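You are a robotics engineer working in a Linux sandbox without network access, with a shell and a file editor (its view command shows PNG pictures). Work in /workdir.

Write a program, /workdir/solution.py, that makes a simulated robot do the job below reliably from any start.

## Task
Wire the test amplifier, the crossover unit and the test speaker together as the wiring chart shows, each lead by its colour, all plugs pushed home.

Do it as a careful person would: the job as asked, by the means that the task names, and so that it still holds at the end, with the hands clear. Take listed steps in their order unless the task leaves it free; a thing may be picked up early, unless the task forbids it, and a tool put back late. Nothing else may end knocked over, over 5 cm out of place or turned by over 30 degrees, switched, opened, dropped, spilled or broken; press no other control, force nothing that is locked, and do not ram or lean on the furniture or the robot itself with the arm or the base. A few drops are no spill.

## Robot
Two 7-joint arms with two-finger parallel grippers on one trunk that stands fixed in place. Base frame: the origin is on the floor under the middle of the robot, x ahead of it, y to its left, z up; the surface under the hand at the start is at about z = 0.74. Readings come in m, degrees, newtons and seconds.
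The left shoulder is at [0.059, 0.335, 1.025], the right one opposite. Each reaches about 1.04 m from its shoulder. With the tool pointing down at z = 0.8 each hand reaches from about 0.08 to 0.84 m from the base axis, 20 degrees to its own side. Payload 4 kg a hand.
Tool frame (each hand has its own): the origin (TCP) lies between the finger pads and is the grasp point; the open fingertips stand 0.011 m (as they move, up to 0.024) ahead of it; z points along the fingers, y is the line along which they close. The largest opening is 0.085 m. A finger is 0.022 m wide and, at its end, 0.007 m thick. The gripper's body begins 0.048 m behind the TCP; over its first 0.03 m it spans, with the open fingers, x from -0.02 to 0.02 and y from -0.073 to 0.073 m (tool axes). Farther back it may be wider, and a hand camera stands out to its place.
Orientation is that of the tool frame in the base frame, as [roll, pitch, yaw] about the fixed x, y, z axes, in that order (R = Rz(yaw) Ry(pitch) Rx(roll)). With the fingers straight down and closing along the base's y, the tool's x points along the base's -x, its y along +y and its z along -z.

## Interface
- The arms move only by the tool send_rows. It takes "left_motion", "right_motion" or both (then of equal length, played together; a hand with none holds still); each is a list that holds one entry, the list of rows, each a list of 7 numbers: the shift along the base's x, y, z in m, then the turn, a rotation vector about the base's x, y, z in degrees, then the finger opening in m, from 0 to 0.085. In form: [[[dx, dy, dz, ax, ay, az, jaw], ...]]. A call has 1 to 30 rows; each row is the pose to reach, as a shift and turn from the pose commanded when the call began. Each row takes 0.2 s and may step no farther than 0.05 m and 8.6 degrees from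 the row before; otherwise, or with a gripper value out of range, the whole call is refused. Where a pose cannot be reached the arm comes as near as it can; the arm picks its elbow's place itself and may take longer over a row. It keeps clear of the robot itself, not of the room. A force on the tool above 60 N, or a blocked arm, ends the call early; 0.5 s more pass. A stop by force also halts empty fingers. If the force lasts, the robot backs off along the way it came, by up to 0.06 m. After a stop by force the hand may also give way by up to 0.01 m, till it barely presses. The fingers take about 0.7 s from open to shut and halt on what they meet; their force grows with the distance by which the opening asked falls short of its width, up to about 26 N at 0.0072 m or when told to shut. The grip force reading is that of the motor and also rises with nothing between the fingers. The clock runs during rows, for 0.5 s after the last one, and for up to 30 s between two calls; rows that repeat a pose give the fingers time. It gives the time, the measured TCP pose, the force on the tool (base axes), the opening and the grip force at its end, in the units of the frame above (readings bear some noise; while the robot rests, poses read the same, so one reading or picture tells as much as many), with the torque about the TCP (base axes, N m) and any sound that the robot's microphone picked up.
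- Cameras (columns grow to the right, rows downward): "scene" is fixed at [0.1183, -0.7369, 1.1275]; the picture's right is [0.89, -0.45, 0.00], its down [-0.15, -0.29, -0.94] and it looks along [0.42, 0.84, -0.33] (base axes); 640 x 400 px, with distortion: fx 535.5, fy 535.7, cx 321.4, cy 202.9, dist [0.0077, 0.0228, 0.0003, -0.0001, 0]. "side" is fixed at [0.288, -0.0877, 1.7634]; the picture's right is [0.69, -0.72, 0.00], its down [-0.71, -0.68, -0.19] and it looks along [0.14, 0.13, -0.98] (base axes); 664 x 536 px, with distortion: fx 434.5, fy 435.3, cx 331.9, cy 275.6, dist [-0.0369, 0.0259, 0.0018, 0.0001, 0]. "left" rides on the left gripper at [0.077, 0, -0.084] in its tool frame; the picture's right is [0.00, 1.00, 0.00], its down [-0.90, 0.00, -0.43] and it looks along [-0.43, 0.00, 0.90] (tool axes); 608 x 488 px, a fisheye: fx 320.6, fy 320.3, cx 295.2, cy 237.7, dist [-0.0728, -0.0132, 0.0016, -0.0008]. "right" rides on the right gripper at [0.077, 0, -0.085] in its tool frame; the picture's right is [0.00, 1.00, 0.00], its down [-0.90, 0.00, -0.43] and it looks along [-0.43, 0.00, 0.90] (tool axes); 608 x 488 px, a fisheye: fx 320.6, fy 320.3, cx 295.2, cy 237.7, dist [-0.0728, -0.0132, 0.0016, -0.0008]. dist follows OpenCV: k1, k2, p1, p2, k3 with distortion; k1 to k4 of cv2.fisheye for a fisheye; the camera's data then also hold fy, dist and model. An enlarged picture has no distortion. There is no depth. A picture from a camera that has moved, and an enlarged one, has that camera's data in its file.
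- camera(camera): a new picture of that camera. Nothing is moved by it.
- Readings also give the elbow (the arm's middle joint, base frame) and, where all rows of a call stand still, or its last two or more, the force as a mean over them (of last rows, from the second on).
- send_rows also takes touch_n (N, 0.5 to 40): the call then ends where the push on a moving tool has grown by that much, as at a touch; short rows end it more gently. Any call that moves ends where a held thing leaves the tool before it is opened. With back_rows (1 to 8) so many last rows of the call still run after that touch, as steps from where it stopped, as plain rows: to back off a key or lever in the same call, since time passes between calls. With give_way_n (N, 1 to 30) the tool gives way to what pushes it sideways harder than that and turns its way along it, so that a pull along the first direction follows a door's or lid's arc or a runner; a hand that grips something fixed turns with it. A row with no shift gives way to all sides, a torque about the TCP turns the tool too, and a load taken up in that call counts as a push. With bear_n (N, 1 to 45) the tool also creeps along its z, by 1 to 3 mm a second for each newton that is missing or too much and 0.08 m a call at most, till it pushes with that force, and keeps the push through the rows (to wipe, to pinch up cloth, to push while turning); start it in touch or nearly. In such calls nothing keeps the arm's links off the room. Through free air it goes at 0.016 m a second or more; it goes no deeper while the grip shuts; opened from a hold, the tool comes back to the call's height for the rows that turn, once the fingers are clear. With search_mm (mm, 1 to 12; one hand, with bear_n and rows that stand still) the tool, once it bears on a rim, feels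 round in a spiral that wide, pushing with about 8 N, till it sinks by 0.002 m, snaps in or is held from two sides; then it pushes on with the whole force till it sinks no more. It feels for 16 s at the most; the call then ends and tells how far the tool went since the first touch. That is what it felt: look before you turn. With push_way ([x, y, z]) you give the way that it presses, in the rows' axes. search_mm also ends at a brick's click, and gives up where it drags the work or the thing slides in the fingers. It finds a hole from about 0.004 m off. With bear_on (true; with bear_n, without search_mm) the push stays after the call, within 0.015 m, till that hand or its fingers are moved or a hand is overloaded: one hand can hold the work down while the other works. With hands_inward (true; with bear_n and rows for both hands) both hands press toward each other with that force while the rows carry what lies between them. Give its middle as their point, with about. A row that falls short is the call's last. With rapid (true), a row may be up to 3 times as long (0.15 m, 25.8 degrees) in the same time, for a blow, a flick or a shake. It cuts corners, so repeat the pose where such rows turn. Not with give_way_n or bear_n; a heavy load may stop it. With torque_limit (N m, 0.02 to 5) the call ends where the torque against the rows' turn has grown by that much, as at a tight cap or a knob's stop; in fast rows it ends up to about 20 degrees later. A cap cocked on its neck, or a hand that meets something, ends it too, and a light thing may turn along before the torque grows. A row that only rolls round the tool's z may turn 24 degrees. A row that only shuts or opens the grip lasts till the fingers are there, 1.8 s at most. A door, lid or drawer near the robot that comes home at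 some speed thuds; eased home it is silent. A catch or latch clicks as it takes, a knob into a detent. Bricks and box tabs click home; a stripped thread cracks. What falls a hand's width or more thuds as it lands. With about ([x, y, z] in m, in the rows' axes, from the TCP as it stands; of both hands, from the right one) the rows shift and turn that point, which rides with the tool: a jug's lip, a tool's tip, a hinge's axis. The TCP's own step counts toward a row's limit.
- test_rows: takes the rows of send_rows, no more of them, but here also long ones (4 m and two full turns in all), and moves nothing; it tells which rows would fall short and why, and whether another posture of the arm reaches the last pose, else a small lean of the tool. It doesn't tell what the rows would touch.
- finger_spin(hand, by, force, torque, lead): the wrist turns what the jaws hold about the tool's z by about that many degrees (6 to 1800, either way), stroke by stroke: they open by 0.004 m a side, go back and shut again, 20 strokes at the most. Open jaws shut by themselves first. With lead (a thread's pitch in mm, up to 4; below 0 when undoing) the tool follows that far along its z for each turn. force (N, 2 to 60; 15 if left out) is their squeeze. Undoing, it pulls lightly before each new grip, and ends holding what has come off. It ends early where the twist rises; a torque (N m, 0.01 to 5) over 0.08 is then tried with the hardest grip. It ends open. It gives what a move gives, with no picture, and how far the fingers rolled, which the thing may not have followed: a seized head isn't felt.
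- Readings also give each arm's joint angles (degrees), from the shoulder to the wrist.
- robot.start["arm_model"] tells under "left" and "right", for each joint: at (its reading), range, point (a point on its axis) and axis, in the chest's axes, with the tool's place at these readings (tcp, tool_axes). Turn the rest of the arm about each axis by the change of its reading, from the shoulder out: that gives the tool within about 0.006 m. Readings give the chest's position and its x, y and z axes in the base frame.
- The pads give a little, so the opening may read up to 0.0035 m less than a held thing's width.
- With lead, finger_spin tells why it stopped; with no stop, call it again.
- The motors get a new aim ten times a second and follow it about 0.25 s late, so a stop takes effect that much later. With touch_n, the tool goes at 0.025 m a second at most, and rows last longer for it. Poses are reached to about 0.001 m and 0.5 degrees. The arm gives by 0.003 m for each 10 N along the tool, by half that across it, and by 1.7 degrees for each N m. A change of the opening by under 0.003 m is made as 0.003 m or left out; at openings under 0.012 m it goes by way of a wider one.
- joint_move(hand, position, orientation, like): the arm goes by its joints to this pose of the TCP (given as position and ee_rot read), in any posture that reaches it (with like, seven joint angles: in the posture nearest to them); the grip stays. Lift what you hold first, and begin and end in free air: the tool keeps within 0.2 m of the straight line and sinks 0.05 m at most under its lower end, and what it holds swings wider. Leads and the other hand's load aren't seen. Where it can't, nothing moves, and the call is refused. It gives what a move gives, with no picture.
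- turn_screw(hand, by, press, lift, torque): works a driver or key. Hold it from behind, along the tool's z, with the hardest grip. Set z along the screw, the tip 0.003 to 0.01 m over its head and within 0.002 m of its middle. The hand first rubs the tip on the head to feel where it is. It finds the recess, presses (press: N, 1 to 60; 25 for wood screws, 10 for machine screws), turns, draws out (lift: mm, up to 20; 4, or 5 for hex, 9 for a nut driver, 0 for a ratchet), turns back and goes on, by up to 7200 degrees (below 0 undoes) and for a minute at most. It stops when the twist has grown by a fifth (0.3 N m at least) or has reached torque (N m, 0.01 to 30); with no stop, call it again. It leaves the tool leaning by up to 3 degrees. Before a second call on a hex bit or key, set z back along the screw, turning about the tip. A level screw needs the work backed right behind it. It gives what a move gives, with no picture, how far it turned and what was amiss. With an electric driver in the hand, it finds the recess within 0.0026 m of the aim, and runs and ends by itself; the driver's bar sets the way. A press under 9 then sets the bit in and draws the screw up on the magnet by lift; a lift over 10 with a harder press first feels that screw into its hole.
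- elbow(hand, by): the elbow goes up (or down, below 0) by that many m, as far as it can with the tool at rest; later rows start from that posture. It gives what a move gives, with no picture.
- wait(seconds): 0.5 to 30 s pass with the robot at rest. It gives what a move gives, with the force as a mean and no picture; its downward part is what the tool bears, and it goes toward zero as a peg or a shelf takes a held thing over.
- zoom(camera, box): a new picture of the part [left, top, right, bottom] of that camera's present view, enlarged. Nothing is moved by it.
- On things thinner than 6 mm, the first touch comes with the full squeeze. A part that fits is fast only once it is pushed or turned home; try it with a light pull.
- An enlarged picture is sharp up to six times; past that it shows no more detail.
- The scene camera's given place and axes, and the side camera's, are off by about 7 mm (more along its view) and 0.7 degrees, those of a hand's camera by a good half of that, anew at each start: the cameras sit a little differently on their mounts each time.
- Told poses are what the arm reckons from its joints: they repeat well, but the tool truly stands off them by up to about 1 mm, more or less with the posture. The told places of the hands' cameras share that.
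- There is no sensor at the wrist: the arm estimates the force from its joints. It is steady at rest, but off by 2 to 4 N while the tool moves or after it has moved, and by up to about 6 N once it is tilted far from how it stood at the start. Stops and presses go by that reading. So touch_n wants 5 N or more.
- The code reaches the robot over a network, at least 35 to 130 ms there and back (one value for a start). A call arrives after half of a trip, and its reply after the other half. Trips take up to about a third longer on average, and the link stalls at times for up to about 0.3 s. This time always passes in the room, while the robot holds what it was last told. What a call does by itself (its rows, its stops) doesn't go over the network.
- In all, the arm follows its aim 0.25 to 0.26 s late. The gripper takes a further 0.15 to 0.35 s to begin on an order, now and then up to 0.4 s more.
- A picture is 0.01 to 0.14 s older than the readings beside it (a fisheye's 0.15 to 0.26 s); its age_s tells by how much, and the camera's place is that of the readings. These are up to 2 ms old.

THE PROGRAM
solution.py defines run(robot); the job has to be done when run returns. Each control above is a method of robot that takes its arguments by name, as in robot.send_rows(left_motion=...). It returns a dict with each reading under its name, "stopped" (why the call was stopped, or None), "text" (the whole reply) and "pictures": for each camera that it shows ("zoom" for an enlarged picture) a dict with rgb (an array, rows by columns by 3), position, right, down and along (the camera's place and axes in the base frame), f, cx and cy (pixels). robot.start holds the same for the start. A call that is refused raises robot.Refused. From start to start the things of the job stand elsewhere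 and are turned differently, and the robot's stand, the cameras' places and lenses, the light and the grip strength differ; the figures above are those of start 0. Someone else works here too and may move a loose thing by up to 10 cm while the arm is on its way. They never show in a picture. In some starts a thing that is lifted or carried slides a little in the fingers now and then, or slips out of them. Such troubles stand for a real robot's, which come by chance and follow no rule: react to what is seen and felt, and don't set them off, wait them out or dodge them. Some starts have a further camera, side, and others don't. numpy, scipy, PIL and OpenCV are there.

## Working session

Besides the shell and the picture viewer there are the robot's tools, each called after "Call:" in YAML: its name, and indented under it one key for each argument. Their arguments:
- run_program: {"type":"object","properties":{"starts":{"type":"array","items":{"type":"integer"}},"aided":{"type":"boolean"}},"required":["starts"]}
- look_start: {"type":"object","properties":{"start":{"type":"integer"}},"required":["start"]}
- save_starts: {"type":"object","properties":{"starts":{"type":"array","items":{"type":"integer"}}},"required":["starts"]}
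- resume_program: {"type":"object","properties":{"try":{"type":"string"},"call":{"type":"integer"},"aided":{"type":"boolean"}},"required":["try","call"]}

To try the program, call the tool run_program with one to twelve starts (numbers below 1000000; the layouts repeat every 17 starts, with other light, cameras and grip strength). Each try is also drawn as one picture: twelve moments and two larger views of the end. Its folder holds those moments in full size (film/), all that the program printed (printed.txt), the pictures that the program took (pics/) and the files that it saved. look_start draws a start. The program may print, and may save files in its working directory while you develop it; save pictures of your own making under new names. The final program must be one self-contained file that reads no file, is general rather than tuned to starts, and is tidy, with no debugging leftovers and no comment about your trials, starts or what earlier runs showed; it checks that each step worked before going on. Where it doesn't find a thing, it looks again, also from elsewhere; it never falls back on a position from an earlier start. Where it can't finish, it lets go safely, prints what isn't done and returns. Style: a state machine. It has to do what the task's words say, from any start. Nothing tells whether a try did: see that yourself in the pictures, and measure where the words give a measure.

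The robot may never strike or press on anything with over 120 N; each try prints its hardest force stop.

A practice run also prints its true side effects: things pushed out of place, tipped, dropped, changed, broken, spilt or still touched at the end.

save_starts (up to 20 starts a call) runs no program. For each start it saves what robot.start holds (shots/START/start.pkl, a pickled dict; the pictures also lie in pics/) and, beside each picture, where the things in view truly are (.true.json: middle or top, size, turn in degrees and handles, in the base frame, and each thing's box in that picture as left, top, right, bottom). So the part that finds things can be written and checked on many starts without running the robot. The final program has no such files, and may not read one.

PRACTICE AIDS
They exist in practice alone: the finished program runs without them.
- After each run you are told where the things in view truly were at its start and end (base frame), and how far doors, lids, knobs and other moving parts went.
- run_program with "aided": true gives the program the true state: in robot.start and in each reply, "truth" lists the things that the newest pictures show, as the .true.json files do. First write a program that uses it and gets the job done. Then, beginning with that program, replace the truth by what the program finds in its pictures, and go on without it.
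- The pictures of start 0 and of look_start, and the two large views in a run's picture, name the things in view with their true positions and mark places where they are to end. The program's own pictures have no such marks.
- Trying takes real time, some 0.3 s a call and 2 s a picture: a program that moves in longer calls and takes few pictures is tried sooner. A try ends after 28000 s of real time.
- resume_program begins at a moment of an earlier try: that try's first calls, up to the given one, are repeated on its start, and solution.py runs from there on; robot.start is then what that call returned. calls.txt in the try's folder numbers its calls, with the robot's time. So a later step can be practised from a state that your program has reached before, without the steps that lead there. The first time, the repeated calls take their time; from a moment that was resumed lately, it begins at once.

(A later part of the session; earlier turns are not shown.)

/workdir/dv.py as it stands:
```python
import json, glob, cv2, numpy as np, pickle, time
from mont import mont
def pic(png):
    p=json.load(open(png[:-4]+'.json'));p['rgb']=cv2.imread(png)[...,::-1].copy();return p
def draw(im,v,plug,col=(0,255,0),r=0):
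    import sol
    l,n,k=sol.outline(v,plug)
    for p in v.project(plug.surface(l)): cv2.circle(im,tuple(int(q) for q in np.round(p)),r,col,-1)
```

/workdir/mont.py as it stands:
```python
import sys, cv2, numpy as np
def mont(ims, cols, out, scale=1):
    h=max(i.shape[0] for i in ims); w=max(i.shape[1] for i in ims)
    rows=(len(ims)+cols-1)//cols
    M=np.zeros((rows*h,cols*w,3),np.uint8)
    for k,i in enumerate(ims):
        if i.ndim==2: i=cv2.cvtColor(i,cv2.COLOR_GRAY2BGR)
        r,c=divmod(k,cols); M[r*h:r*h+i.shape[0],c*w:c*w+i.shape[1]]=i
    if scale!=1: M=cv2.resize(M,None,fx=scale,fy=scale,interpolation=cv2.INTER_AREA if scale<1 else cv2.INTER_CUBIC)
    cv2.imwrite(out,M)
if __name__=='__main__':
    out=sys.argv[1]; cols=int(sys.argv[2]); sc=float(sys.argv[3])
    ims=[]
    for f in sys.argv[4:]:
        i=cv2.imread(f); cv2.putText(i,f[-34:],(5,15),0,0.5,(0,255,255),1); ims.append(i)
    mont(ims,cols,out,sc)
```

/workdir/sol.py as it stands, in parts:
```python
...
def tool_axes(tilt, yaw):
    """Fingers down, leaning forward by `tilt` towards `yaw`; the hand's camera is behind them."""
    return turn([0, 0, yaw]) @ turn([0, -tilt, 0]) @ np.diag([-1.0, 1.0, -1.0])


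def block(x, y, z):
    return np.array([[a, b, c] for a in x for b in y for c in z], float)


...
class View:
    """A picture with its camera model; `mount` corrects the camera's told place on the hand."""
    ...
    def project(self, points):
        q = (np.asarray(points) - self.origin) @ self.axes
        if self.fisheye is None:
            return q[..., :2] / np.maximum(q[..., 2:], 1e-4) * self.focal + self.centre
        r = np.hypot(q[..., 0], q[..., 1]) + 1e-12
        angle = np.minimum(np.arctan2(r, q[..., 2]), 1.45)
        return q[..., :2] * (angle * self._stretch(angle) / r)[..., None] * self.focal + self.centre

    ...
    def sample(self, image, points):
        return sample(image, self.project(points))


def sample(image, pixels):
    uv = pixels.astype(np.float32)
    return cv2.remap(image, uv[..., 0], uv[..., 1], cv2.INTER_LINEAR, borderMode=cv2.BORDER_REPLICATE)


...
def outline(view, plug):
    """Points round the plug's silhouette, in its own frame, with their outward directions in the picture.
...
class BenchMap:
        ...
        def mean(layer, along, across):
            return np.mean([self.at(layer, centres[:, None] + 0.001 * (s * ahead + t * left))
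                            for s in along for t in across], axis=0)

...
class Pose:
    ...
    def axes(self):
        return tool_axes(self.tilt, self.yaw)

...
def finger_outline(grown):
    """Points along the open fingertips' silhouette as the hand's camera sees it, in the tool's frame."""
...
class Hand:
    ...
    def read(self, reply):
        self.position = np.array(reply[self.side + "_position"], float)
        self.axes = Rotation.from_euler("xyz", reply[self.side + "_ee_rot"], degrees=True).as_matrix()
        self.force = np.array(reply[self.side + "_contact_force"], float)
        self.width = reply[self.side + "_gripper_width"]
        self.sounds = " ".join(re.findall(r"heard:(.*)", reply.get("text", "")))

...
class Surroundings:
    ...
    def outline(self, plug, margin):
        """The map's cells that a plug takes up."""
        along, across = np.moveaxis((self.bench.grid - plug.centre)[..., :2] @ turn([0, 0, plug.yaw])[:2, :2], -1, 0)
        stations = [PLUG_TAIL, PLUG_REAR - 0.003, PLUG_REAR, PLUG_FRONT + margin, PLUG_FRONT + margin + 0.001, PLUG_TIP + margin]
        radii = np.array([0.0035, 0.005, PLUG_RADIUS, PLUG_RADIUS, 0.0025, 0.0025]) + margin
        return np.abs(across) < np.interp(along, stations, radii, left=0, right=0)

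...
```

```bash
cd /workdir && python3 summ.py runs/014_start{17,32,33,18,21,25} | cut -c1-420; grep -h "fingers " runs/014*/log.txt | grep -v SETB | cut -c1-80
```

```text
===== runs/014_start17 t 704.7 All ten plugs are home.

   
    s TWEETER R(0.447,-0.092,-6);    x HIGH L(0.460,-0.036,61);    x LOW R(0.479,-0.234,-19);    s WOOFER R(0.454,-0.257,-61);
   s COM: R(0.560,0.013,3) q0.67 X-0.01,-0.003 m5 TOW 2.15 0.016 !the plug has to be drawn into the open; <stopped in row 3 (right hand): the force on the to>
    x IN- L(0.532,0.118,7);    a MINUS L(0.533,0.173,31);    x IN+ L(0.556,0.268,19);    a PLUS L(0.536,0.310,40);
   s COM: R(0.559,0.009,1) q0.66 X-0.017,-0.002 m10 TOW 0.81 0.016 !the plug has to be drawn into the open; <stopped in row 3 (right hand): the force on the to>

   s COM: R(0.558,0.011,2) q0.58 X-0.015,-0.0 m11 TOW 8.14 -0.075 !the plug has to be drawn into the open;

   s COM: R(0.520,0.108,8) q0.99 m12 TOW 5.43 -0.025 !the plug has to be drawn into the open;

   s COM: R(0.517,0.093,14) q1.0 m13 TOW 8.41 -0.025 !the plug has to be drawn into the open; <stopped in row 6 (right hand): the force on the to>

   s COM: R(0.519,0.109,10) q1.0 m14 TOW 8.94 -0.018 !the plug has to be drawn into the open; <stopped in row 6 (right hand): the force on the to>

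   x COM: L(0.520,0.111,8) q1.0 m15 TOW 13.2 -0.12 !the plug has to be drawn into the open;

   s COM: R(0.518,0.093,17) q1.0 m16 TOW 8.53 -0.08 !the plug has to be drawn into the open;

   x COM: L(0.520,0.112,8) q1.0 m17 HI-6/24 c2.96 !the fingers met something;
    s COM R(0.496,-0.063,-29);
   x COM: R(0.525,-0.014,48) q0.7 X0.0,0.013 m19 TOW 18.94 -0.025 !the plug has to be drawn into the open;

   x COM: L(0.523,-0.001,68) q0.92 X-0.014,0.005 m20 TOW 10.26 -0.075 !the plug has to be drawn into the open;

   x COM: L(0.523,-0.001,68) q0.94 X-0.014,0.005 m21 TOW 12.03 -0.055 !the plug has to be drawn into the open;

   x COM: L(0.523,-0.001,68) q0.92 X-0.014,0.004 m22 TOW 13.93 -0.09 !the plug has to be drawn into the open; <stopped in row 7 (left hand): the force on the too> <stopped in row 2 (left hand): the force on the too> <stopped in row 3 (left hand): the force on the too> <stopped in row 2 (left hand): the force on the too>

   x COM: L(0.461,-0.003,97) q1.0 m23 lo-2/30 c0.0 ok18.77 VIN+(-2.3,0.65,0.18) VIN-(-2.7,0.93,0.09) VLOW(-2.5,1.0,-0.01) VCOM(-3.4,1.0,-0.02) VHIGH(-2.4,0.69,0.04)

===== runs/014_start32 t 519.6 Not done: the green plug is not home in crossover COM.

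   
    x LOW R(0.559,-0.121,-32);    s WOOFER R(0.502,-0.170,-55);    s TWEETER R(0.556,-0.058,36);    x HIGH L(0.567,0.015,21);    s COM R(0.596,0.063,15);
   x COM: L(0.626,0.135,57) q0.98 m6 TOW 16.4 -0.095 !the plug has to be drawn into the open; <stopped in row 6 (left hand): the force on the too>
    x IN- L(0.599,0.249,8);    a MINUS L(0.581,0.296,31);    x IN+ L(0.572,0.376,24);    a PLUS L(0.552,0.418,51);
   x COM: L(0.496,-0.020,-160) q0.25 !the plug is not where it was seen;

   x COM: L(0.642,0.104,59) q0.72 m11 TOW 9.81 -0.105 !the plug has to be drawn into the open;

   x COM: L(0.635,-0.001,40) q0.58 m12 !there is no room for the fingers;

   x COM: R(0.635,-0.001,38) q0.69 m13 !there is no room for the fingers;

   x COM: L(0.635,-0.001,39) q0.59 m14 !there is no room for the fingers;

   x COM: R(0.636,-0.001,39) q0.72 m15 !there is no room for the fingers;

   x COM: L(0.636,-0.001,39) q0.6 m16 !there is no room for the fingers;

   x COM: R(0.635,-0.001,39) q0.73 m17 !there is no room for the fingers;

   x COM: L(0.636,-0.002,39) q0.61 m18 !there is no room for the fingers;

   x COM: R(0.636,-0.002,39) q0.74 m19 !there is no room for the fingers;

   x COM: L(0.635,-0.001,40) q0.58 m20 !there is no room for the fingers; VIN-(-1.7,0.94,0.07) VLOW(-1.6,1.0,-0.02) VHIGH(-1.6,0.43,0.0) VCOM(-1.8,0.99,0.01)

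===== runs/014_start33 t 574.7 Not done: the green plug is not home in crossover COM.

   
    a MINUS L(0.578,0.069,2);    x IN- L(0.581,0.018,-24);
   x LOW: R(0.498,-0.245,-28) q0.98 m3 HI-6/24 c2.88 ok18.17
    s WOOFER R(0.491,-0.282,-65);    s COM R(0.558,-0.102,-5);
   x COM: L(0.603,-0.030,57) q0.97 X-0.023,-0.012 m6 TOW 13.11 -0.085 !the plug has to be drawn into the open;

   x COM: L(0.636,-0.061,62) q0.69 m7 TOW 8.49 -0.06 !the plug has to be drawn into the open; <stopped in row 6 (left hand): the held thing left >

   x COM: L(0.629,-0.061,48) q0.62 m8 TOW 7.79 -0.065 !the plug has to be drawn into the open;
    x HIGH R(0.593,-0.202,7);
   s TWEETER: R(0.622,-0.256,-8) q0.96 m10 TOW 2.96 -0.025 !the plug has to be drawn into the open;
    s TWEETER R(0.582,-0.231,-22);    x IN+ L(0.550,0.186,-14);    a PLUS L(0.565,0.234,38);
   x COM: L(0.581,-0.010,80) q1.0 m14 TOW 0.68 0.007 !the plug has to be drawn into the open;

   x COM: L(0.570,-0.085,52) q0.66 X-0.02,0.013 m15 !there is no room for the fingers;

   x COM: R(0.571,-0.084,52) q0.77 X-0.018,0.013 m16 !there is no room for the fingers;

   x COM: L(0.571,-0.084,51) q0.66 X-0.021,0.013 m17 !there is no room for the fingers;

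   x COM: R(0.571,-0.083,52) q0.78 X-0.018,0.013 m18 !there is no room for the fingers;

   x COM: L(0.571,-0.085,49) q0.52 X-0.022,0.013 m19 !there is no room for the fingers;

   x COM: R(0.571,-0.084,52) q0.77 X-0.018,0.013 m20 !there is no room for the fingers;

   x COM: L(0.571,-0.085,51) q0.64 X-0.021,0.013 m21 !there is no room for the fingers;

   x COM: R(0.571,-0.083,52) q0.77 X-0.018,0.013 m22 !there is no room for the fingers; VCOM(-1.6,0.95,0.02)

===== runs/014_start18 t 484.6 All ten plugs are home.

   
    x IN- L(0.489,0.147,7);    a MINUS L(0.500,0.197,32);    x LOW R(0.443,-0.180,12);    s WOOFER R(0.402,-0.205,-68);    x HIGH R(0.562,-0.083,-14);    s TWEETER R(0.542,-0.128,3);
   s COM: R(0.487,-0.020,-36) q0.98 X-0.004,0.001 m7 TOW 1.18 -0.025 !the plug has to be drawn into the open;
    a PLUS L(0.435,0.246,-26);    x IN+ R(0.422,0.194,-69);    s COM R(0.442,0.009,-36);
   x COM: R(0.460,-0.029,42) q1.0 m11 HI-2/24 c3.21 slid NOSNAP27.29 !no snap was heard; VIN+(-3.4,0.59,0.13) VIN-(-5.9,0.81,0.03) VLOW(-7.4,0.99,0.02) VCOM(-5.1,1.0,0.01) VHIGH(-0.6,0.23,0.0) !neither the plug nor the socket is seen; VIN+(-1.7,0.64,0.0) VLOW(-1.6,1.0,0.02) VCOM(2.5,1.0,0.07) !the plug stands out; ok19.5 VIN+(-1.6,0.64,0.0) VLOW(-1.7,1.0,0.01) VCOM(-1.9,1.0,-0.0) VHIGH(-2.0,0.54,0.17) VMINUS(-2.0,1.0

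===== runs/014_start21 t 484.6 All ten plugs are home.

   
    x HIGH R(0.542,-0.037,-11);
   s TWEETER: R(0.567,-0.123,-32) q0.98 m2 HI-9/24 c8.01 NOSNAP33.34 !no snap was heard; VTWEETER(5.6,0.99,0.11) !the plug stands out; ok21.8
    s COM R(0.590,0.012,17);    x COM L(0.577,0.047,62);    a MINUS L(0.549,0.175,3);    x IN- L(0.557,0.122,-38);
   x IN+: L(0.584,0.329,-7) q0.97 m7 HI-2/30 c1.89 ok17.72
    a PLUS L(0.590,0.375,42);
   x LOW: R(0.547,-0.164,23) q0.88 X-0.022,0.01 m9 TOW 7.99 -0.07 !the plug has to be drawn into the open;

   x LOW: R(0.553,-0.241,4) q1.0 m10 TOW 6.46 -0.025 !the plug has to be drawn into the open;
    x LOW R(0.523,-0.235,-9);    s WOOFER R(0.518,-0.214,-55);
===== runs/014_start25 t 475.8 All ten plugs are home.

   
    x HIGH R(0.540,-0.104,-20);    s TWEETER R(0.574,-0.209,-30);    x LOW R(0.544,-0.303,5);    s WOOFER R(0.533,-0.305,-66);
   s COM: R(0.607,-0.043,25) q0.83 X-0.016,0.001 m5 !there is no room for the fingers;
    x IN- L(0.595,0.082,28);    a MINUS L(0.566,0.124,36);
   a PLUS: L(0.557,0.239,-27) q0.97 m8 HI-2/30 c2.06 ok20.45

   x IN+: L(0.605,0.146,-14) q0.89 X-0.024,-0.005 m9 TOW 8.35 -0.08 !the plug has to be drawn into the open;
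    x IN+ L(0.547,0.063,-46);
   s COM: R(0.607,-0.043,25) q0.83 X-0.015,0.001 m11 TOW 30.34 -0.025 !the plug has to be drawn into the open;
    s COM R(0.561,-0.096,21);
   x COM: L(0.558,-0.027,61) q1.0 m13 lo-2/30 c0.17 ok18.37 VWOOFER(-3.2,1.0,0.06) VCOM(-3.2,1.0,0.02) VTWEETER(-3.7,0.79,0.02)

  fingers left [-3.64 -4.21  4.43] [-0.02  0.01  0.13]
  fingers right [-1.   -0.29 -2.5 ] [0.11 0.2  0.25]
  fingers left [-6.71 -1.21  2.07] [0.   0.02 0.23]
  fingers right [-1.43 -0.36  0.5 ] [0.16 0.29 0.36]
  fingers left [ 0.   -0.64 -2.64] [0.03 0.15 0.26]
  fingers right [-0.29 -0.29 -1.43] [0.19 0.25 0.34]
  fingers left [-4.86 -1.79  3.07] [0.01 0.01 0.32]
  fingers right [-2.79  1.21 -0.  ] [0.1  0.22 0.31]
  fingers left [-3.21 -1.64  1.71] [-0.    0.01  0.2 ]
  fingers right [-0.43  0.64 -1.71] [0.14 0.23 0.29]
  fingers left [-5.   -1.57  5.57] [-0.    0.01  0.23]
  fingers right [ 0.43 -1.07 -0.86] [0.1  0.26 0.36]
  fingers left [-0.64 -0.14 -1.  ] [0.15 0.19 0.26]
  fingers right [-0.64 -1.21 -2.79] [0.15 0.22 0.35]
  fingers left [-5.21 -4.14  2.14] [-0.02  0.01  0.3 ]
  fingers right [-1.   -0.71 -1.36] [0.13 0.29 0.32]
  fingers left [-0.93 -2.07 -0.71] [0.05 0.16 0.24]
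  fingers right [-2.29  0.36 -0.36] [0.17 0.19 0.42]
  fingers left [-1.5   0.36 -2.57] [0.05 0.16 0.25]
  fingers right [-1.14  0.36  0.93] [0.07 0.14 0.2 ]
  fingers left [-4.29 -1.07  1.  ] [-0.01  0.02  0.3 ]
  fingers right [-1.64  0.93 -2.14] [0.27 0.32 0.42]
  fingers left [-1.79 -0.93 -0.93] [0.14 0.16 0.27]
  fingers right [-1.21 -1.29 -1.57] [0.21 0.23 0.27]
```

```bash
cd /workdir && F=""; for s in 10 17 21; do A=($(ls runs/014_start$s/pics/*_left.png)); F="$F ${A[4]} ${A[5]}"; done; python3 mont.py view/a.png 3 0.8 $F; grep -h adjust runs/014_start{10,17,18,30}/log.txt | sed 's/array//g; s/np.float64//g' | cut -c1-330
```

```text
  adjust [10, 8, 5, 6, 6, 6] [([-1.3, -2. , -3.5,  0.4, -0.2, -0.1]), ([-1.7,  2. ,  3.6,  0. ,  0.1, -0.1])] [(([0.6099, 0.1125, 0.7819]), -0.1), (([ 0.6096, -0.1509,  0.7821]), 0.0), (([0.6103, 0.3431, 0.7821]), -0.2)] [(0.49), (0.16), (0.44), (0.29), (0.2), (0.13)]
  adjust [10, 8, 5, 6, 6, 6] [([-1.9, -2.2, -3.6,  0.4, -0.2, -0. ]), ([-1.6, -0.5,  5.6, -0.2,  0.2, -0. ])] [(([0.6093, 0.1121, 0.7816]), -0.3), (([ 0.6083, -0.1502,  0.7817]), -0.2), (([0.6099, 0.3428, 0.782 ]), -0.3)] [(0.49), (0.28), (0.58), (0.51), (0.18), (0.22)]
  adjust [8, 9, 5, 6, 6, 8] [([-0.5, -1.3,  3.5,  0.1,  0.2, -0.1]), ([-1.2,  2. , -4.7,  0.1, -0. , -0.1])] [(([0.6104, 0.0126, 0.782 ]), -0.2), (([ 0.6097, -0.2497,  0.7818]), -0.1), (([0.6114, 0.2436, 0.7821]), -0.3)] [(0.16), (0.19), (0.2), (0.3), (0.22), (0.25)]
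  adjust [8, 9, 5, 6, 6, 8] [([-0.5, -1.5,  3.3,  0.1,  0.2, -0. ]), ([-0.6,  0.7, -5.7, -0.1, -0.2, -0.1])] [(([0.6099, 0.0127, 0.7819]), -0.3), (([ 0.6085, -0.2499,  0.7817]), -0.3), (([0.6112, 0.2437, 0.7821]), -0.4)] [(0.15), (0.18), (0.19), (0.42), (0.24), (0.31)]
  adjust [8, 9, 5, 6, 8, 6] [([ 0.2,  2.3, -0.2, -0.2, -0.1,  0.1]), ([-3.7,  0.7, -2.4,  0. ,  0.1,  0. ])] [(([0.596 , 0.0165, 0.7819]), -2.0), (([ 0.6086, -0.2505,  0.782 ]), 0.1), (([0.6074, 0.2424, 0.782 ]), 0.1)] [(0.19), (0.15), (0.14), (0.22), (0.2), (0.13)]
  adjust [8, 9, 5, 6, 8, 6] [([ 1.3,  0.9,  2.3, -0.3, -0.4,  0. ]), ([-3.6, -0.4, -1.2, -0.1,  0.2,  0. ])] [(([0.5959, 0.017 , 0.7815]), -2.0), (([ 0.6081, -0.2497,  0.7818]), 0.0), (([0.6068, 0.2419, 0.7818]), 0.2)] [(0.25), (0.16), (0.32), (0.39), (0.18), (0.2)]
  adjust [7, 7, 5, 6, 7, 9] [([-0.6,  1. , -4.7,  0.1, -0.2,  0.1]), ([ 2.2,  2.7, -8.3,  0. ,  0.3,  0. ])] [(([0.5477, 0.0073, 0.7817]), 0.4), (([ 0.5453, -0.261 ,  0.7819]), 3.0), (([0.5541, 0.2395, 0.782 ]), 5.0)] [(0.34), (0.23), (0.4), (0.34), (0.36), (0.2)]
  adjust [7, 8, 5, 6, 7, 9] [([ 2.1, -0.5, -4.3, -0.1, -0.5,  0.1]), ([ 1.8, -0.3, -8.8, -0.3,  0.4,  0.2])] [(([0.5475, 0.008 , 0.7812]), 0.2), (([ 0.5435, -0.2611,  0.7817]), 2.7), (([0.5536, 0.2407, 0.7819]), 5.2)] [(0.33), (0.26), (0.45), (0.62), (0.39), (0.35)]
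```

View /workdir/view/a.png

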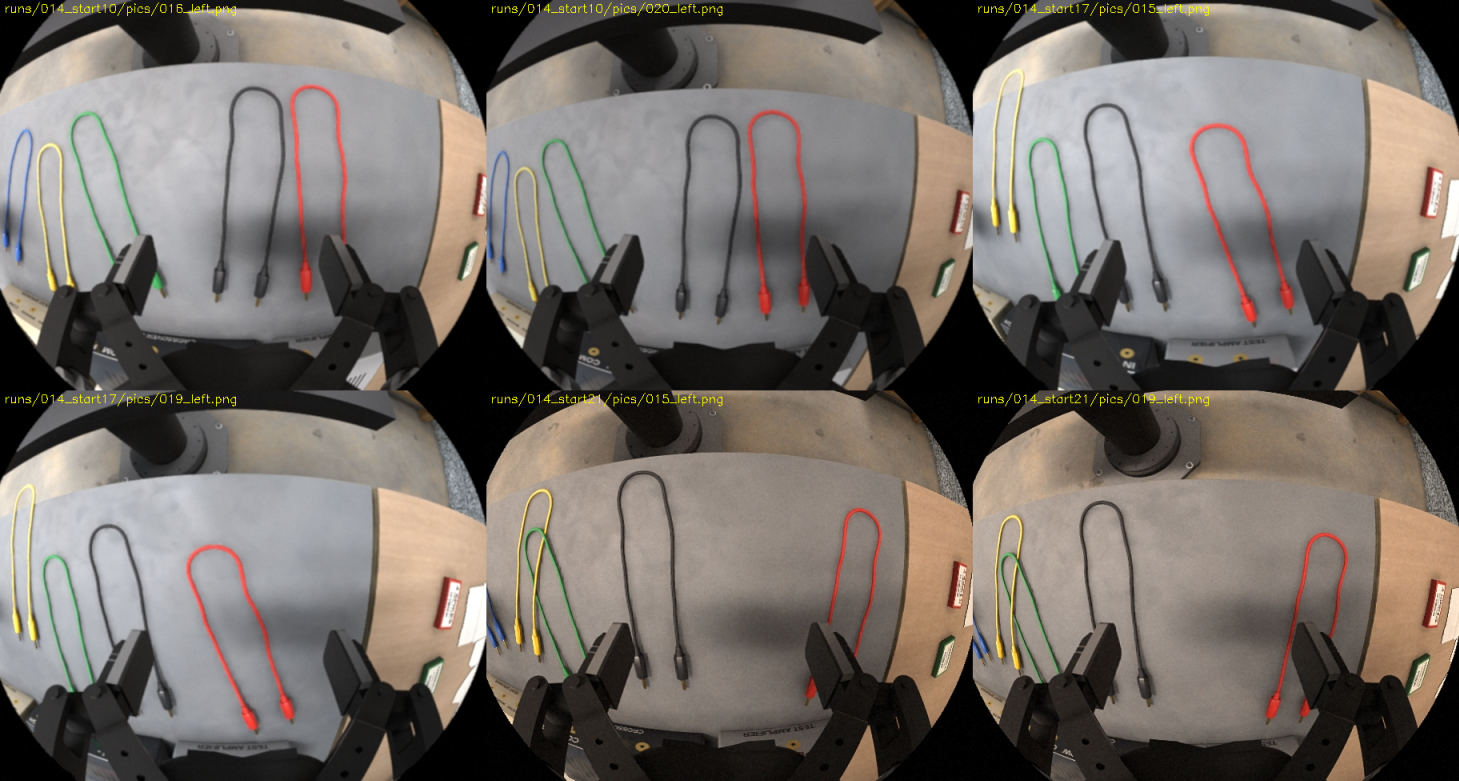

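```bash
cd /workdir && cat > t10.py <<'E'
import glob,re,sol
from sol import *
from dv import pic
np.set_printoptions(suppress=True,linewidth=220,precision=2)
def data():
  out=[]
  for d in sorted(glob.glob('runs/014_start*')):
    log=open(d+'/log.txt').read().split('\n')
    L=[l for l in log if 'adjust' in l][0]
    arr=[np.array([float(x) for x in m.split(',')]) for m in re.findall(r'array\(\[([^\]]*)\]',L)]
    for side,m in zip(('left','right'),arr[:2]):
        m=m/[1e3,1e3,1e3,1,1,1]
        fs=sorted(glob.glob(d+f'/pics/*_{side}.png'))[4:6]; ps=[pic(f) for f in fs]
        g=[l for l in log if l.startswith('   go '+side) and ' -15.0 ' in l][0]
        n=[float(x) for x in re.findall(r'-?\d+\.?\d*',g)]
        pos=np.array(n[:3])+np.array(n[6:9])*1e-3
        v0=View(ps[0]); nominal=np.array([[0,-0.9022,-0.4312],[1,0,0],[0,-0.4312,0.9022]])
        ax=v0.axes@nominal.T; ax0=tool_axes(-15,0)
        p=dict(ps[0]); p['position']=ax0.T@(v0.origin-pos); p['right'],p['down'],p['along']=(ax0.T@v0.axes).T
        out.append((d[-7:]+side,View(p,m),[q['rgb'] for q in ps]))
  return out
def match(view,rgbs,outline=finger_outline,g=0.0004):
    light=np.max([cv2.GaussianBlur(r.mean(-1,dtype=np.float32),(0,0),0.7) for r in rgbs],0)
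    shift=np.zeros(3)
    for span in (0.007,0.001):
        shifts=shift+block(*[np.linspace(-span,span,29)]*3)
        o,i=(view.sample(light,outline(k)+shifts[:,None]) for k in (g,-g))
        steps=(o-i)/(o+i)
        best=np.argmax((np.sign(steps)*np.sqrt(np.abs(steps))).sum(1)); shift=shifts[best]
    return shift,steps[best],light
if __name__=='__main__':
  S=[];O=[];ims=[]
  for name,view,rgbs in data():
    shift,steps,light=match(view,rgbs)
    gs=np.arange(-12,13)*0.0001
    prof=np.array([view.sample(light,(finger_outline(k)+shift)[None])[0] for k in gs])
    d=np.gradient(prof,axis=0); off=(gs[:,None]*np.maximum(d,0)**3).sum(0)/(np.maximum(d,0)**3).sum(0).clip(1e-9)
    print(name,shift*1e3,np.percentile(steps,[10,25,50])); S.append(shift*1e3); O.append(off*1e3)
    im=cv2.cvtColor(cv2.resize(np.clip(light*2,0,255).astype(np.uint8),None,fx=4,fy=4,interpolation=cv2.INTER_CUBIC),cv2.COLOR_GRAY2BGR)
    for p in (view.project(finger_outline(0)+shift)+0.375)*4: cv2.circle(im,(int(p[0]),int(p[1])),2,(0,0,255),-1)
    c=[(view.project(np.array([0,s*0.045,0.005])+shift)*4).astype(int) for s in (-1,1)]
    ims.append(np.hstack([im[y-140:y+160,x-100:x+100] for x,y in c]))
  print(np.median(S,0),np.std(S,0)); print(np.median(O,0).reshape(2,6,4).transpose(0,2,1))
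  cv2.imwrite('view/a.png',np.vstack([np.hstack(ims[i:i+4]) for i in range(0,12,4)]))
E
python3 t10.py
```

```text
start10left [ 2.86 -1.64 -0.64] [0.01 0.02 0.09]
start10right [-1.14 -0.21 -3.21] [0.06 0.11 0.16]
start17left [-1.93  1.21 -3.5 ] [0.02 0.09 0.18]
start17right [-1.43  0.14  0.21] [0.1  0.16 0.23]
start18left [ 0.5  -0.86 -2.21] [0.03 0.1  0.19]
start18right [-0.14  0.21 -1.29] [0.13 0.16 0.18]
start21left [-5.   -2.07  3.29] [0.   0.02 0.22]
start21right [-2.71  1.14 -0.5 ] [0.06 0.11 0.23]
start23left [ 1.36  1.86 -3.64] [0.01 0.06 0.16]
start23right [-0.36  0.79 -1.29] [0.09 0.13 0.17]
start24left [ 0.21  0.93 -0.5 ] [0.   0.04 0.13]
start24right [ 0.36 -0.79 -0.5 ] [0.07 0.13 0.22]
start25left [-0.43  0.36 -1.5 ] [0.11 0.14 0.19]
start25right [-0.79 -1.   -3.36] [0.1  0.11 0.16]
start26left [-5.21 -4.07  2.5 ] [0.   0.01 0.16]
start26right [-1.07 -0.93 -1.79] [0.08 0.14 0.2 ]
start30left [-0.93 -1.79 -0.57] [0.04 0.09 0.17]
start30right [-2.07  0.   -0.5 ] [0.11 0.18 0.21]
start31left [-3.36  5.14  1.43] [-0.  0.  0.]Traceback (most recent call last):
  File "/workdir/t10.py", line 42, in <module>
    ims.append(np.hstack([im[y-140:y+160,x-100:x+100] for x,y in c]))
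               ~~~~~~~~~^^^^^^^^^^^^^^^^^^^^^^^^^^^^^^^^^^^^^^^^^^^^
    return _nx.concatenate(arrs, 1, dtype=dtype, casting=casting)
           ~~~~~~~~~~~~~~~^^^^^^^^^^^^^^^^^^^^^^^^^^^^^^^^^^^^^^^
ValueError: all the input array dimensions except for the concatenation axis must match exactly, but along dimension 0, the array at index 0 has size 300 and the array at index 1 has size 0
```

View /workdir/view/a.png

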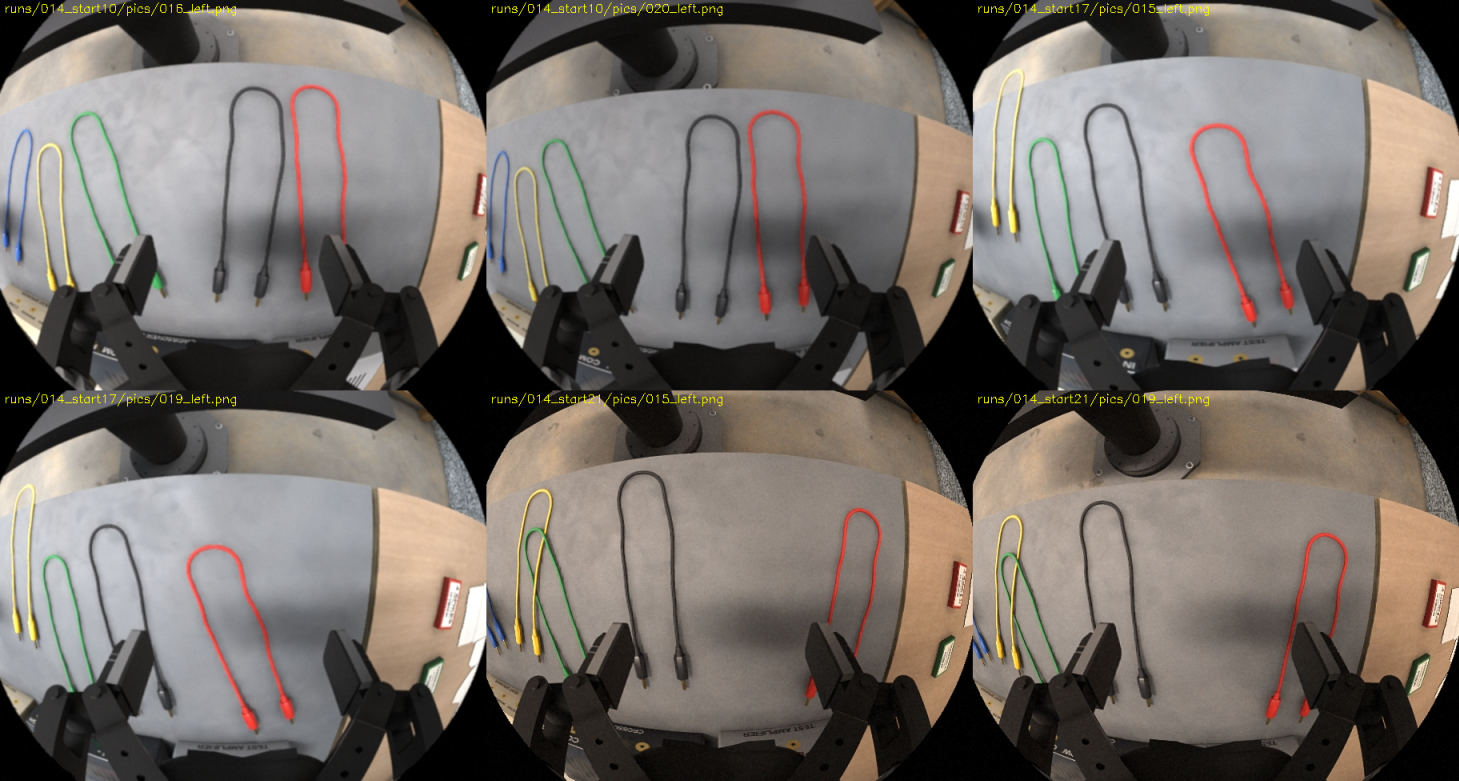

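```bash
cd /workdir && sed -i "s/  for name,view,rgbs in data():/  for name,view,rgbs in data():\n    if name=='start31left': continue/" t10.py && python3 t10.py | tail -14
```

```text
start32left [-4.71 -1.5   1.07] [-0.    0.01  0.2 ]
start32right [-1.71  0.86 -2.5 ] [0.05 0.12 0.23]
start33left [-1.57 -1.07 -0.29] [0.09 0.12 0.15]
start33right [-1.07 -1.29 -2.07] [0.11 0.12 0.16]
[-1.07 -0.79 -1.29] [1.86 1.92 1.86]
[[[-0.03 -0.03 -0.01  0.    0.01 -0.03]
  [-0.04 -0.02 -0.04 -0.1  -0.28 -0.22]
  [ 0.42  0.4   0.4   0.39  0.4   0.24]
  [-0.37 -0.37 -0.37 -0.34 -0.31 -0.3 ]]

 [[-0.18 -0.19 -0.18 -0.15 -0.16 -0.15]
  [-0.17 -0.18 -0.18 -0.22 -0.26 -0.31]
  [ 0.38  0.4   0.4   0.39  0.38  0.21]
  [-0.36 -0.38 -0.37 -0.34 -0.38 -0.33]]]
```

View /workdir/view/a.png

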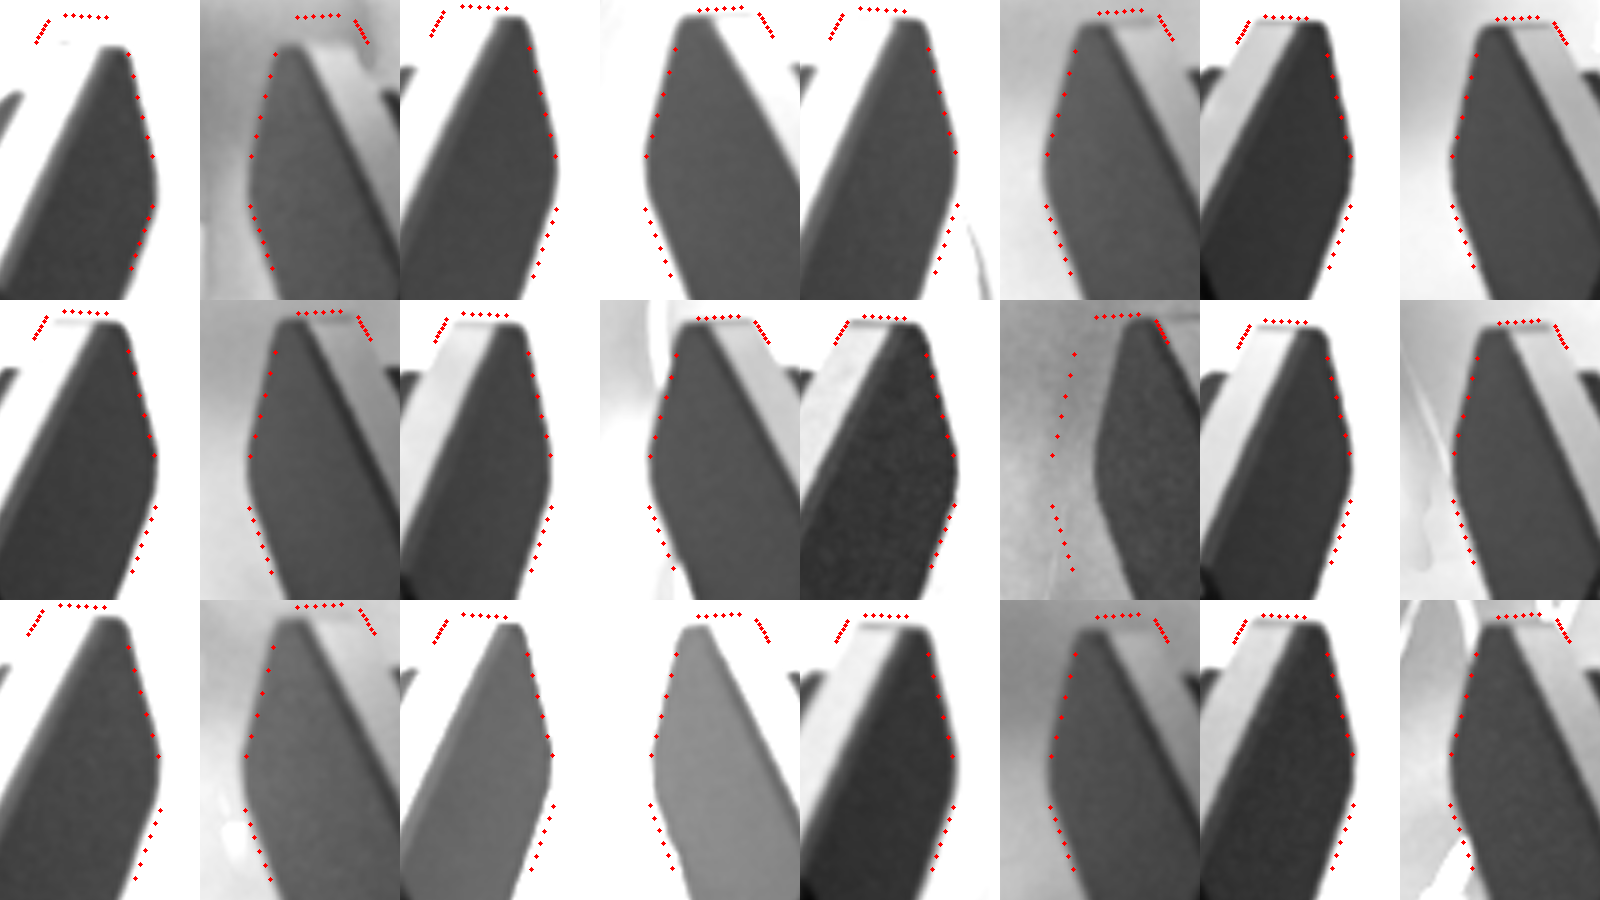

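```bash
cd /workdir && ls && wc -l src/* && cat src/p1_base.py
```

```text
ba0.py
build.sh
cal1.py
cam.py
dv.py
ex1.py
ex2.py
ex3.py
ex4.py
ex5.py
ex6.py
ex7.py
lib0.py
mont.py
pics
runs
shots
sol.py
solution.py
src
src_v1
src_v2
start0
summ.py
t1.py
t10.py
t2.py
t3.py
t4.py
t5.py
t6.py
t7.py
t8.py
t9.py
tr.py
view
  178 src/p1_base.py
  180 src/p2_sock.py
  279 src/p3_plug.py
  218 src/p4_hand.py
  268 src/p5_plan.py
  488 src/p6_job.py
 1611 total
"""Wire the test amplifier, the crossover unit and the test speaker as the wiring chart shows.

The hand cameras find the units and the plugs. Each plug is picked from the bench, measured in the
fingers, aimed at its socket and pushed until it snaps home. Lengths are in metres, angles in degrees.
"""
import itertools
import re
from dataclasses import dataclass, replace

import cv2
import numpy as np
from scipy import ndimage
from scipy.optimize import least_squares
from scipy.spatial import cKDTree
from scipy.spatial.transform import Rotation

# ---------------------------------------------------------------------------------------------------
# The equipment
# ---------------------------------------------------------------------------------------------------

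CHART = {
    "red": (("amplifier", "PLUS"), ("crossover", "IN+")),
    "black": (("amplifier", "MINUS"), ("crossover", "IN-")),
    "blue": (("crossover", "LOW"), ("speaker", "WOOFER")),
    "green": (("crossover", "COM"), ("speaker", "COM")),
    "yellow": (("crossover", "HIGH"), ("speaker", "TWEETER")),
}

# Front panels: width, height, and how far each socket lies to the left of the panel's middle.
PANELS = {
    "crossover": (0.26, 0.076, {"IN+": 0.104, "IN-": 0.056, "LOW": -0.004, "COM": -0.052, "HIGH": -0.100}),
    "speaker": (0.23, 0.094, {"TWEETER": 0.075, "WOOFER": 0.020, "COM": -0.035}),
    "amplifier": (0.16, 0.076, {"PLUS": 0.014, "MINUS": -0.040}),
}
UNIT_DEPTH = 0.15
BENCH_Z = 0.74
SOCKET_Z = BENCH_Z + 0.042
RING_RADIUS, HOLE_RADIUS = 0.009, 0.0024

# A plug, along its axis from the middle of its grip towards the pin.
PLUG_RADIUS, PIN_RADIUS, CORD_RADIUS = 0.007, 0.00185, 0.0022
PLUG_TAIL, PLUG_REAR, PLUG_FRONT, PLUG_TIP = -0.0248, -0.0149, 0.015, 0.0325
PIN_DEPTH = 0.0174      # of the pin's tip behind the panel, with the plug home
CORD_LENGTH = 0.39

UP = np.array([0.0, 0.0, 1.0])
def dbg(*a):  # dev
    with open("log.txt", "a") as f: print(*a, file=f)  # dev


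def unit(v):
    return v / np.linalg.norm(v, axis=-1, keepdims=True)


def heading(yaw, pitch=0.0):
    yaw, pitch = np.radians([yaw, pitch])
    return np.array([np.cos(yaw) * np.cos(pitch), np.sin(yaw) * np.cos(pitch), np.sin(pitch)])


def yaw_of(v):
    return float(np.degrees(np.arctan2(v[1], v[0])))


def pitch_of(v):
    return float(np.degrees(np.arctan2(v[2], np.hypot(v[0], v[1]))))


def wrap(angle):
    return (angle + 180.0) % 360.0 - 180.0


def turn(rotvec):
    return Rotation.from_rotvec(rotvec, degrees=True).as_matrix()


def tool_axes(tilt, yaw):
    """Fingers down, leaning forward by `tilt` towards `yaw`; the hand's camera is behind them."""
    return turn([0, 0, yaw]) @ turn([0, -tilt, 0]) @ np.diag([-1.0, 1.0, -1.0])


def block(x, y, z):
    return np.array([[a, b, c] for a in x for b in y for c in z], float)


def skin(corners):
    """Points on and in the convex block with these corners."""
    i, j = np.triu_indices(len(corners), 1)
    return (corners[i] + np.linspace(0, 1, 7)[:, None, None] * (corners[j] - corners[i])).reshape(-1, 3)


# ---------------------------------------------------------------------------------------------------
# Pictures
# ---------------------------------------------------------------------------------------------------

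class View:
    """A picture with its camera model; `mount` corrects the camera's told place on the hand."""

    def __init__(self, picture, mount=np.zeros(6)):
        self.picture = picture
        self.rgb = picture["rgb"]
        u, _, vt = np.linalg.svd(np.array([picture["right"], picture["down"], picture["along"]], float).T)
        self.origin = np.array(picture["position"], float) + u @ vt @ mount[:3]
        self.axes = u @ vt @ turn(mount[3:])
        self.focal = np.array([picture["f"], picture.get("fy", picture["f"])], float)
        self.centre = np.array([picture["cx"], picture["cy"]], float)
        self.fisheye = picture["dist"] if picture.get("model") == "fisheye" else None

    def _stretch(self, angle):
        k, a2 = self.fisheye, angle * angle
        return 1 + a2 * (k[0] + a2 * (k[1] + a2 * (k[2] + a2 * k[3])))

    def project(self, points):
        q = (np.asarray(points) - self.origin) @ self.axes
        if self.fisheye is None:
            return q[..., :2] / np.maximum(q[..., 2:], 1e-4) * self.focal + self.centre
        r = np.hypot(q[..., 0], q[..., 1]) + 1e-12
        angle = np.minimum(np.arctan2(r, q[..., 2]), 1.45)
        return q[..., :2] * (angle * self._stretch(angle) / r)[..., None] * self.focal + self.centre

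    def ray(self, pixels):
        xy = (np.asarray(pixels, float) - self.centre) / self.focal
        if self.fisheye is not None:
            r = np.linalg.norm(xy, axis=-1, keepdims=True) + 1e-12
            angle = r
            for _ in range(12):
                angle = r / self._stretch(angle)
            xy = xy * np.tan(angle) / r
        return unit(np.concatenate([xy, np.ones_like(xy[..., :1])], -1)) @ self.axes.T

    def on_plane(self, pixels, point, normal):
        ray = self.ray(pixels)
        return self.origin + ray * (((point - self.origin) @ normal) / (ray @ normal))[..., None]

    def shows(self, points, margin=4):
        uv = self.project(points)
        size = np.array(self.rgb.shape[1::-1])
        inside = np.all((uv > margin) & (uv < size - 1 - margin), axis=-1)
        if self.fisheye is not None:
            inside &= np.linalg.norm(uv - self.centre, axis=-1) < 0.49 * size[0] - margin
        return inside

    def sample(self, image, points):
        return sample(image, self.project(points))


def sample(image, pixels):
    uv = pixels.astype(np.float32)
    return cv2.remap(image, uv[..., 0], uv[..., 1], cv2.INTER_LINEAR, borderMode=cv2.BORDER_REPLICATE)


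def disc(across):
    return cv2.getStructuringElement(cv2.MORPH_ELLIPSE, (across, across))


def log_colours(rgb):
    return np.log(rgb.astype(np.float32) + 12.0)


def goldness(logs):
    return (logs[..., 0] + logs[..., 1]) / 2 - logs[..., 2]


def softened(misses):
    """Residuals whose squares grow only slowly beyond 1, so that wrong matches count little."""
    return np.sign(misses) * np.sqrt(2 * np.log1p(misses ** 2 / 2))


def peak_offset(a, b, c):
    """Where the parabola through three neighbouring samples peaks, from the middle one."""
    bend = a - 2 * b + c
    return np.clip(0.5 * (a - c) / np.where(bend < -1e-9, bend, -np.inf), -0.5, 0.5)


def strongest(score):
    """Row and column of the largest value, to a fraction of a cell."""
    r, c = np.array(np.unravel_index(np.argmax(score[1:-1, 1:-1]), np.array(score.shape) - 2)) + 1
    return r + peak_offset(*score[r - 1:r + 2, c]), c + peak_offset(*score[r, c - 1:c + 2])
```

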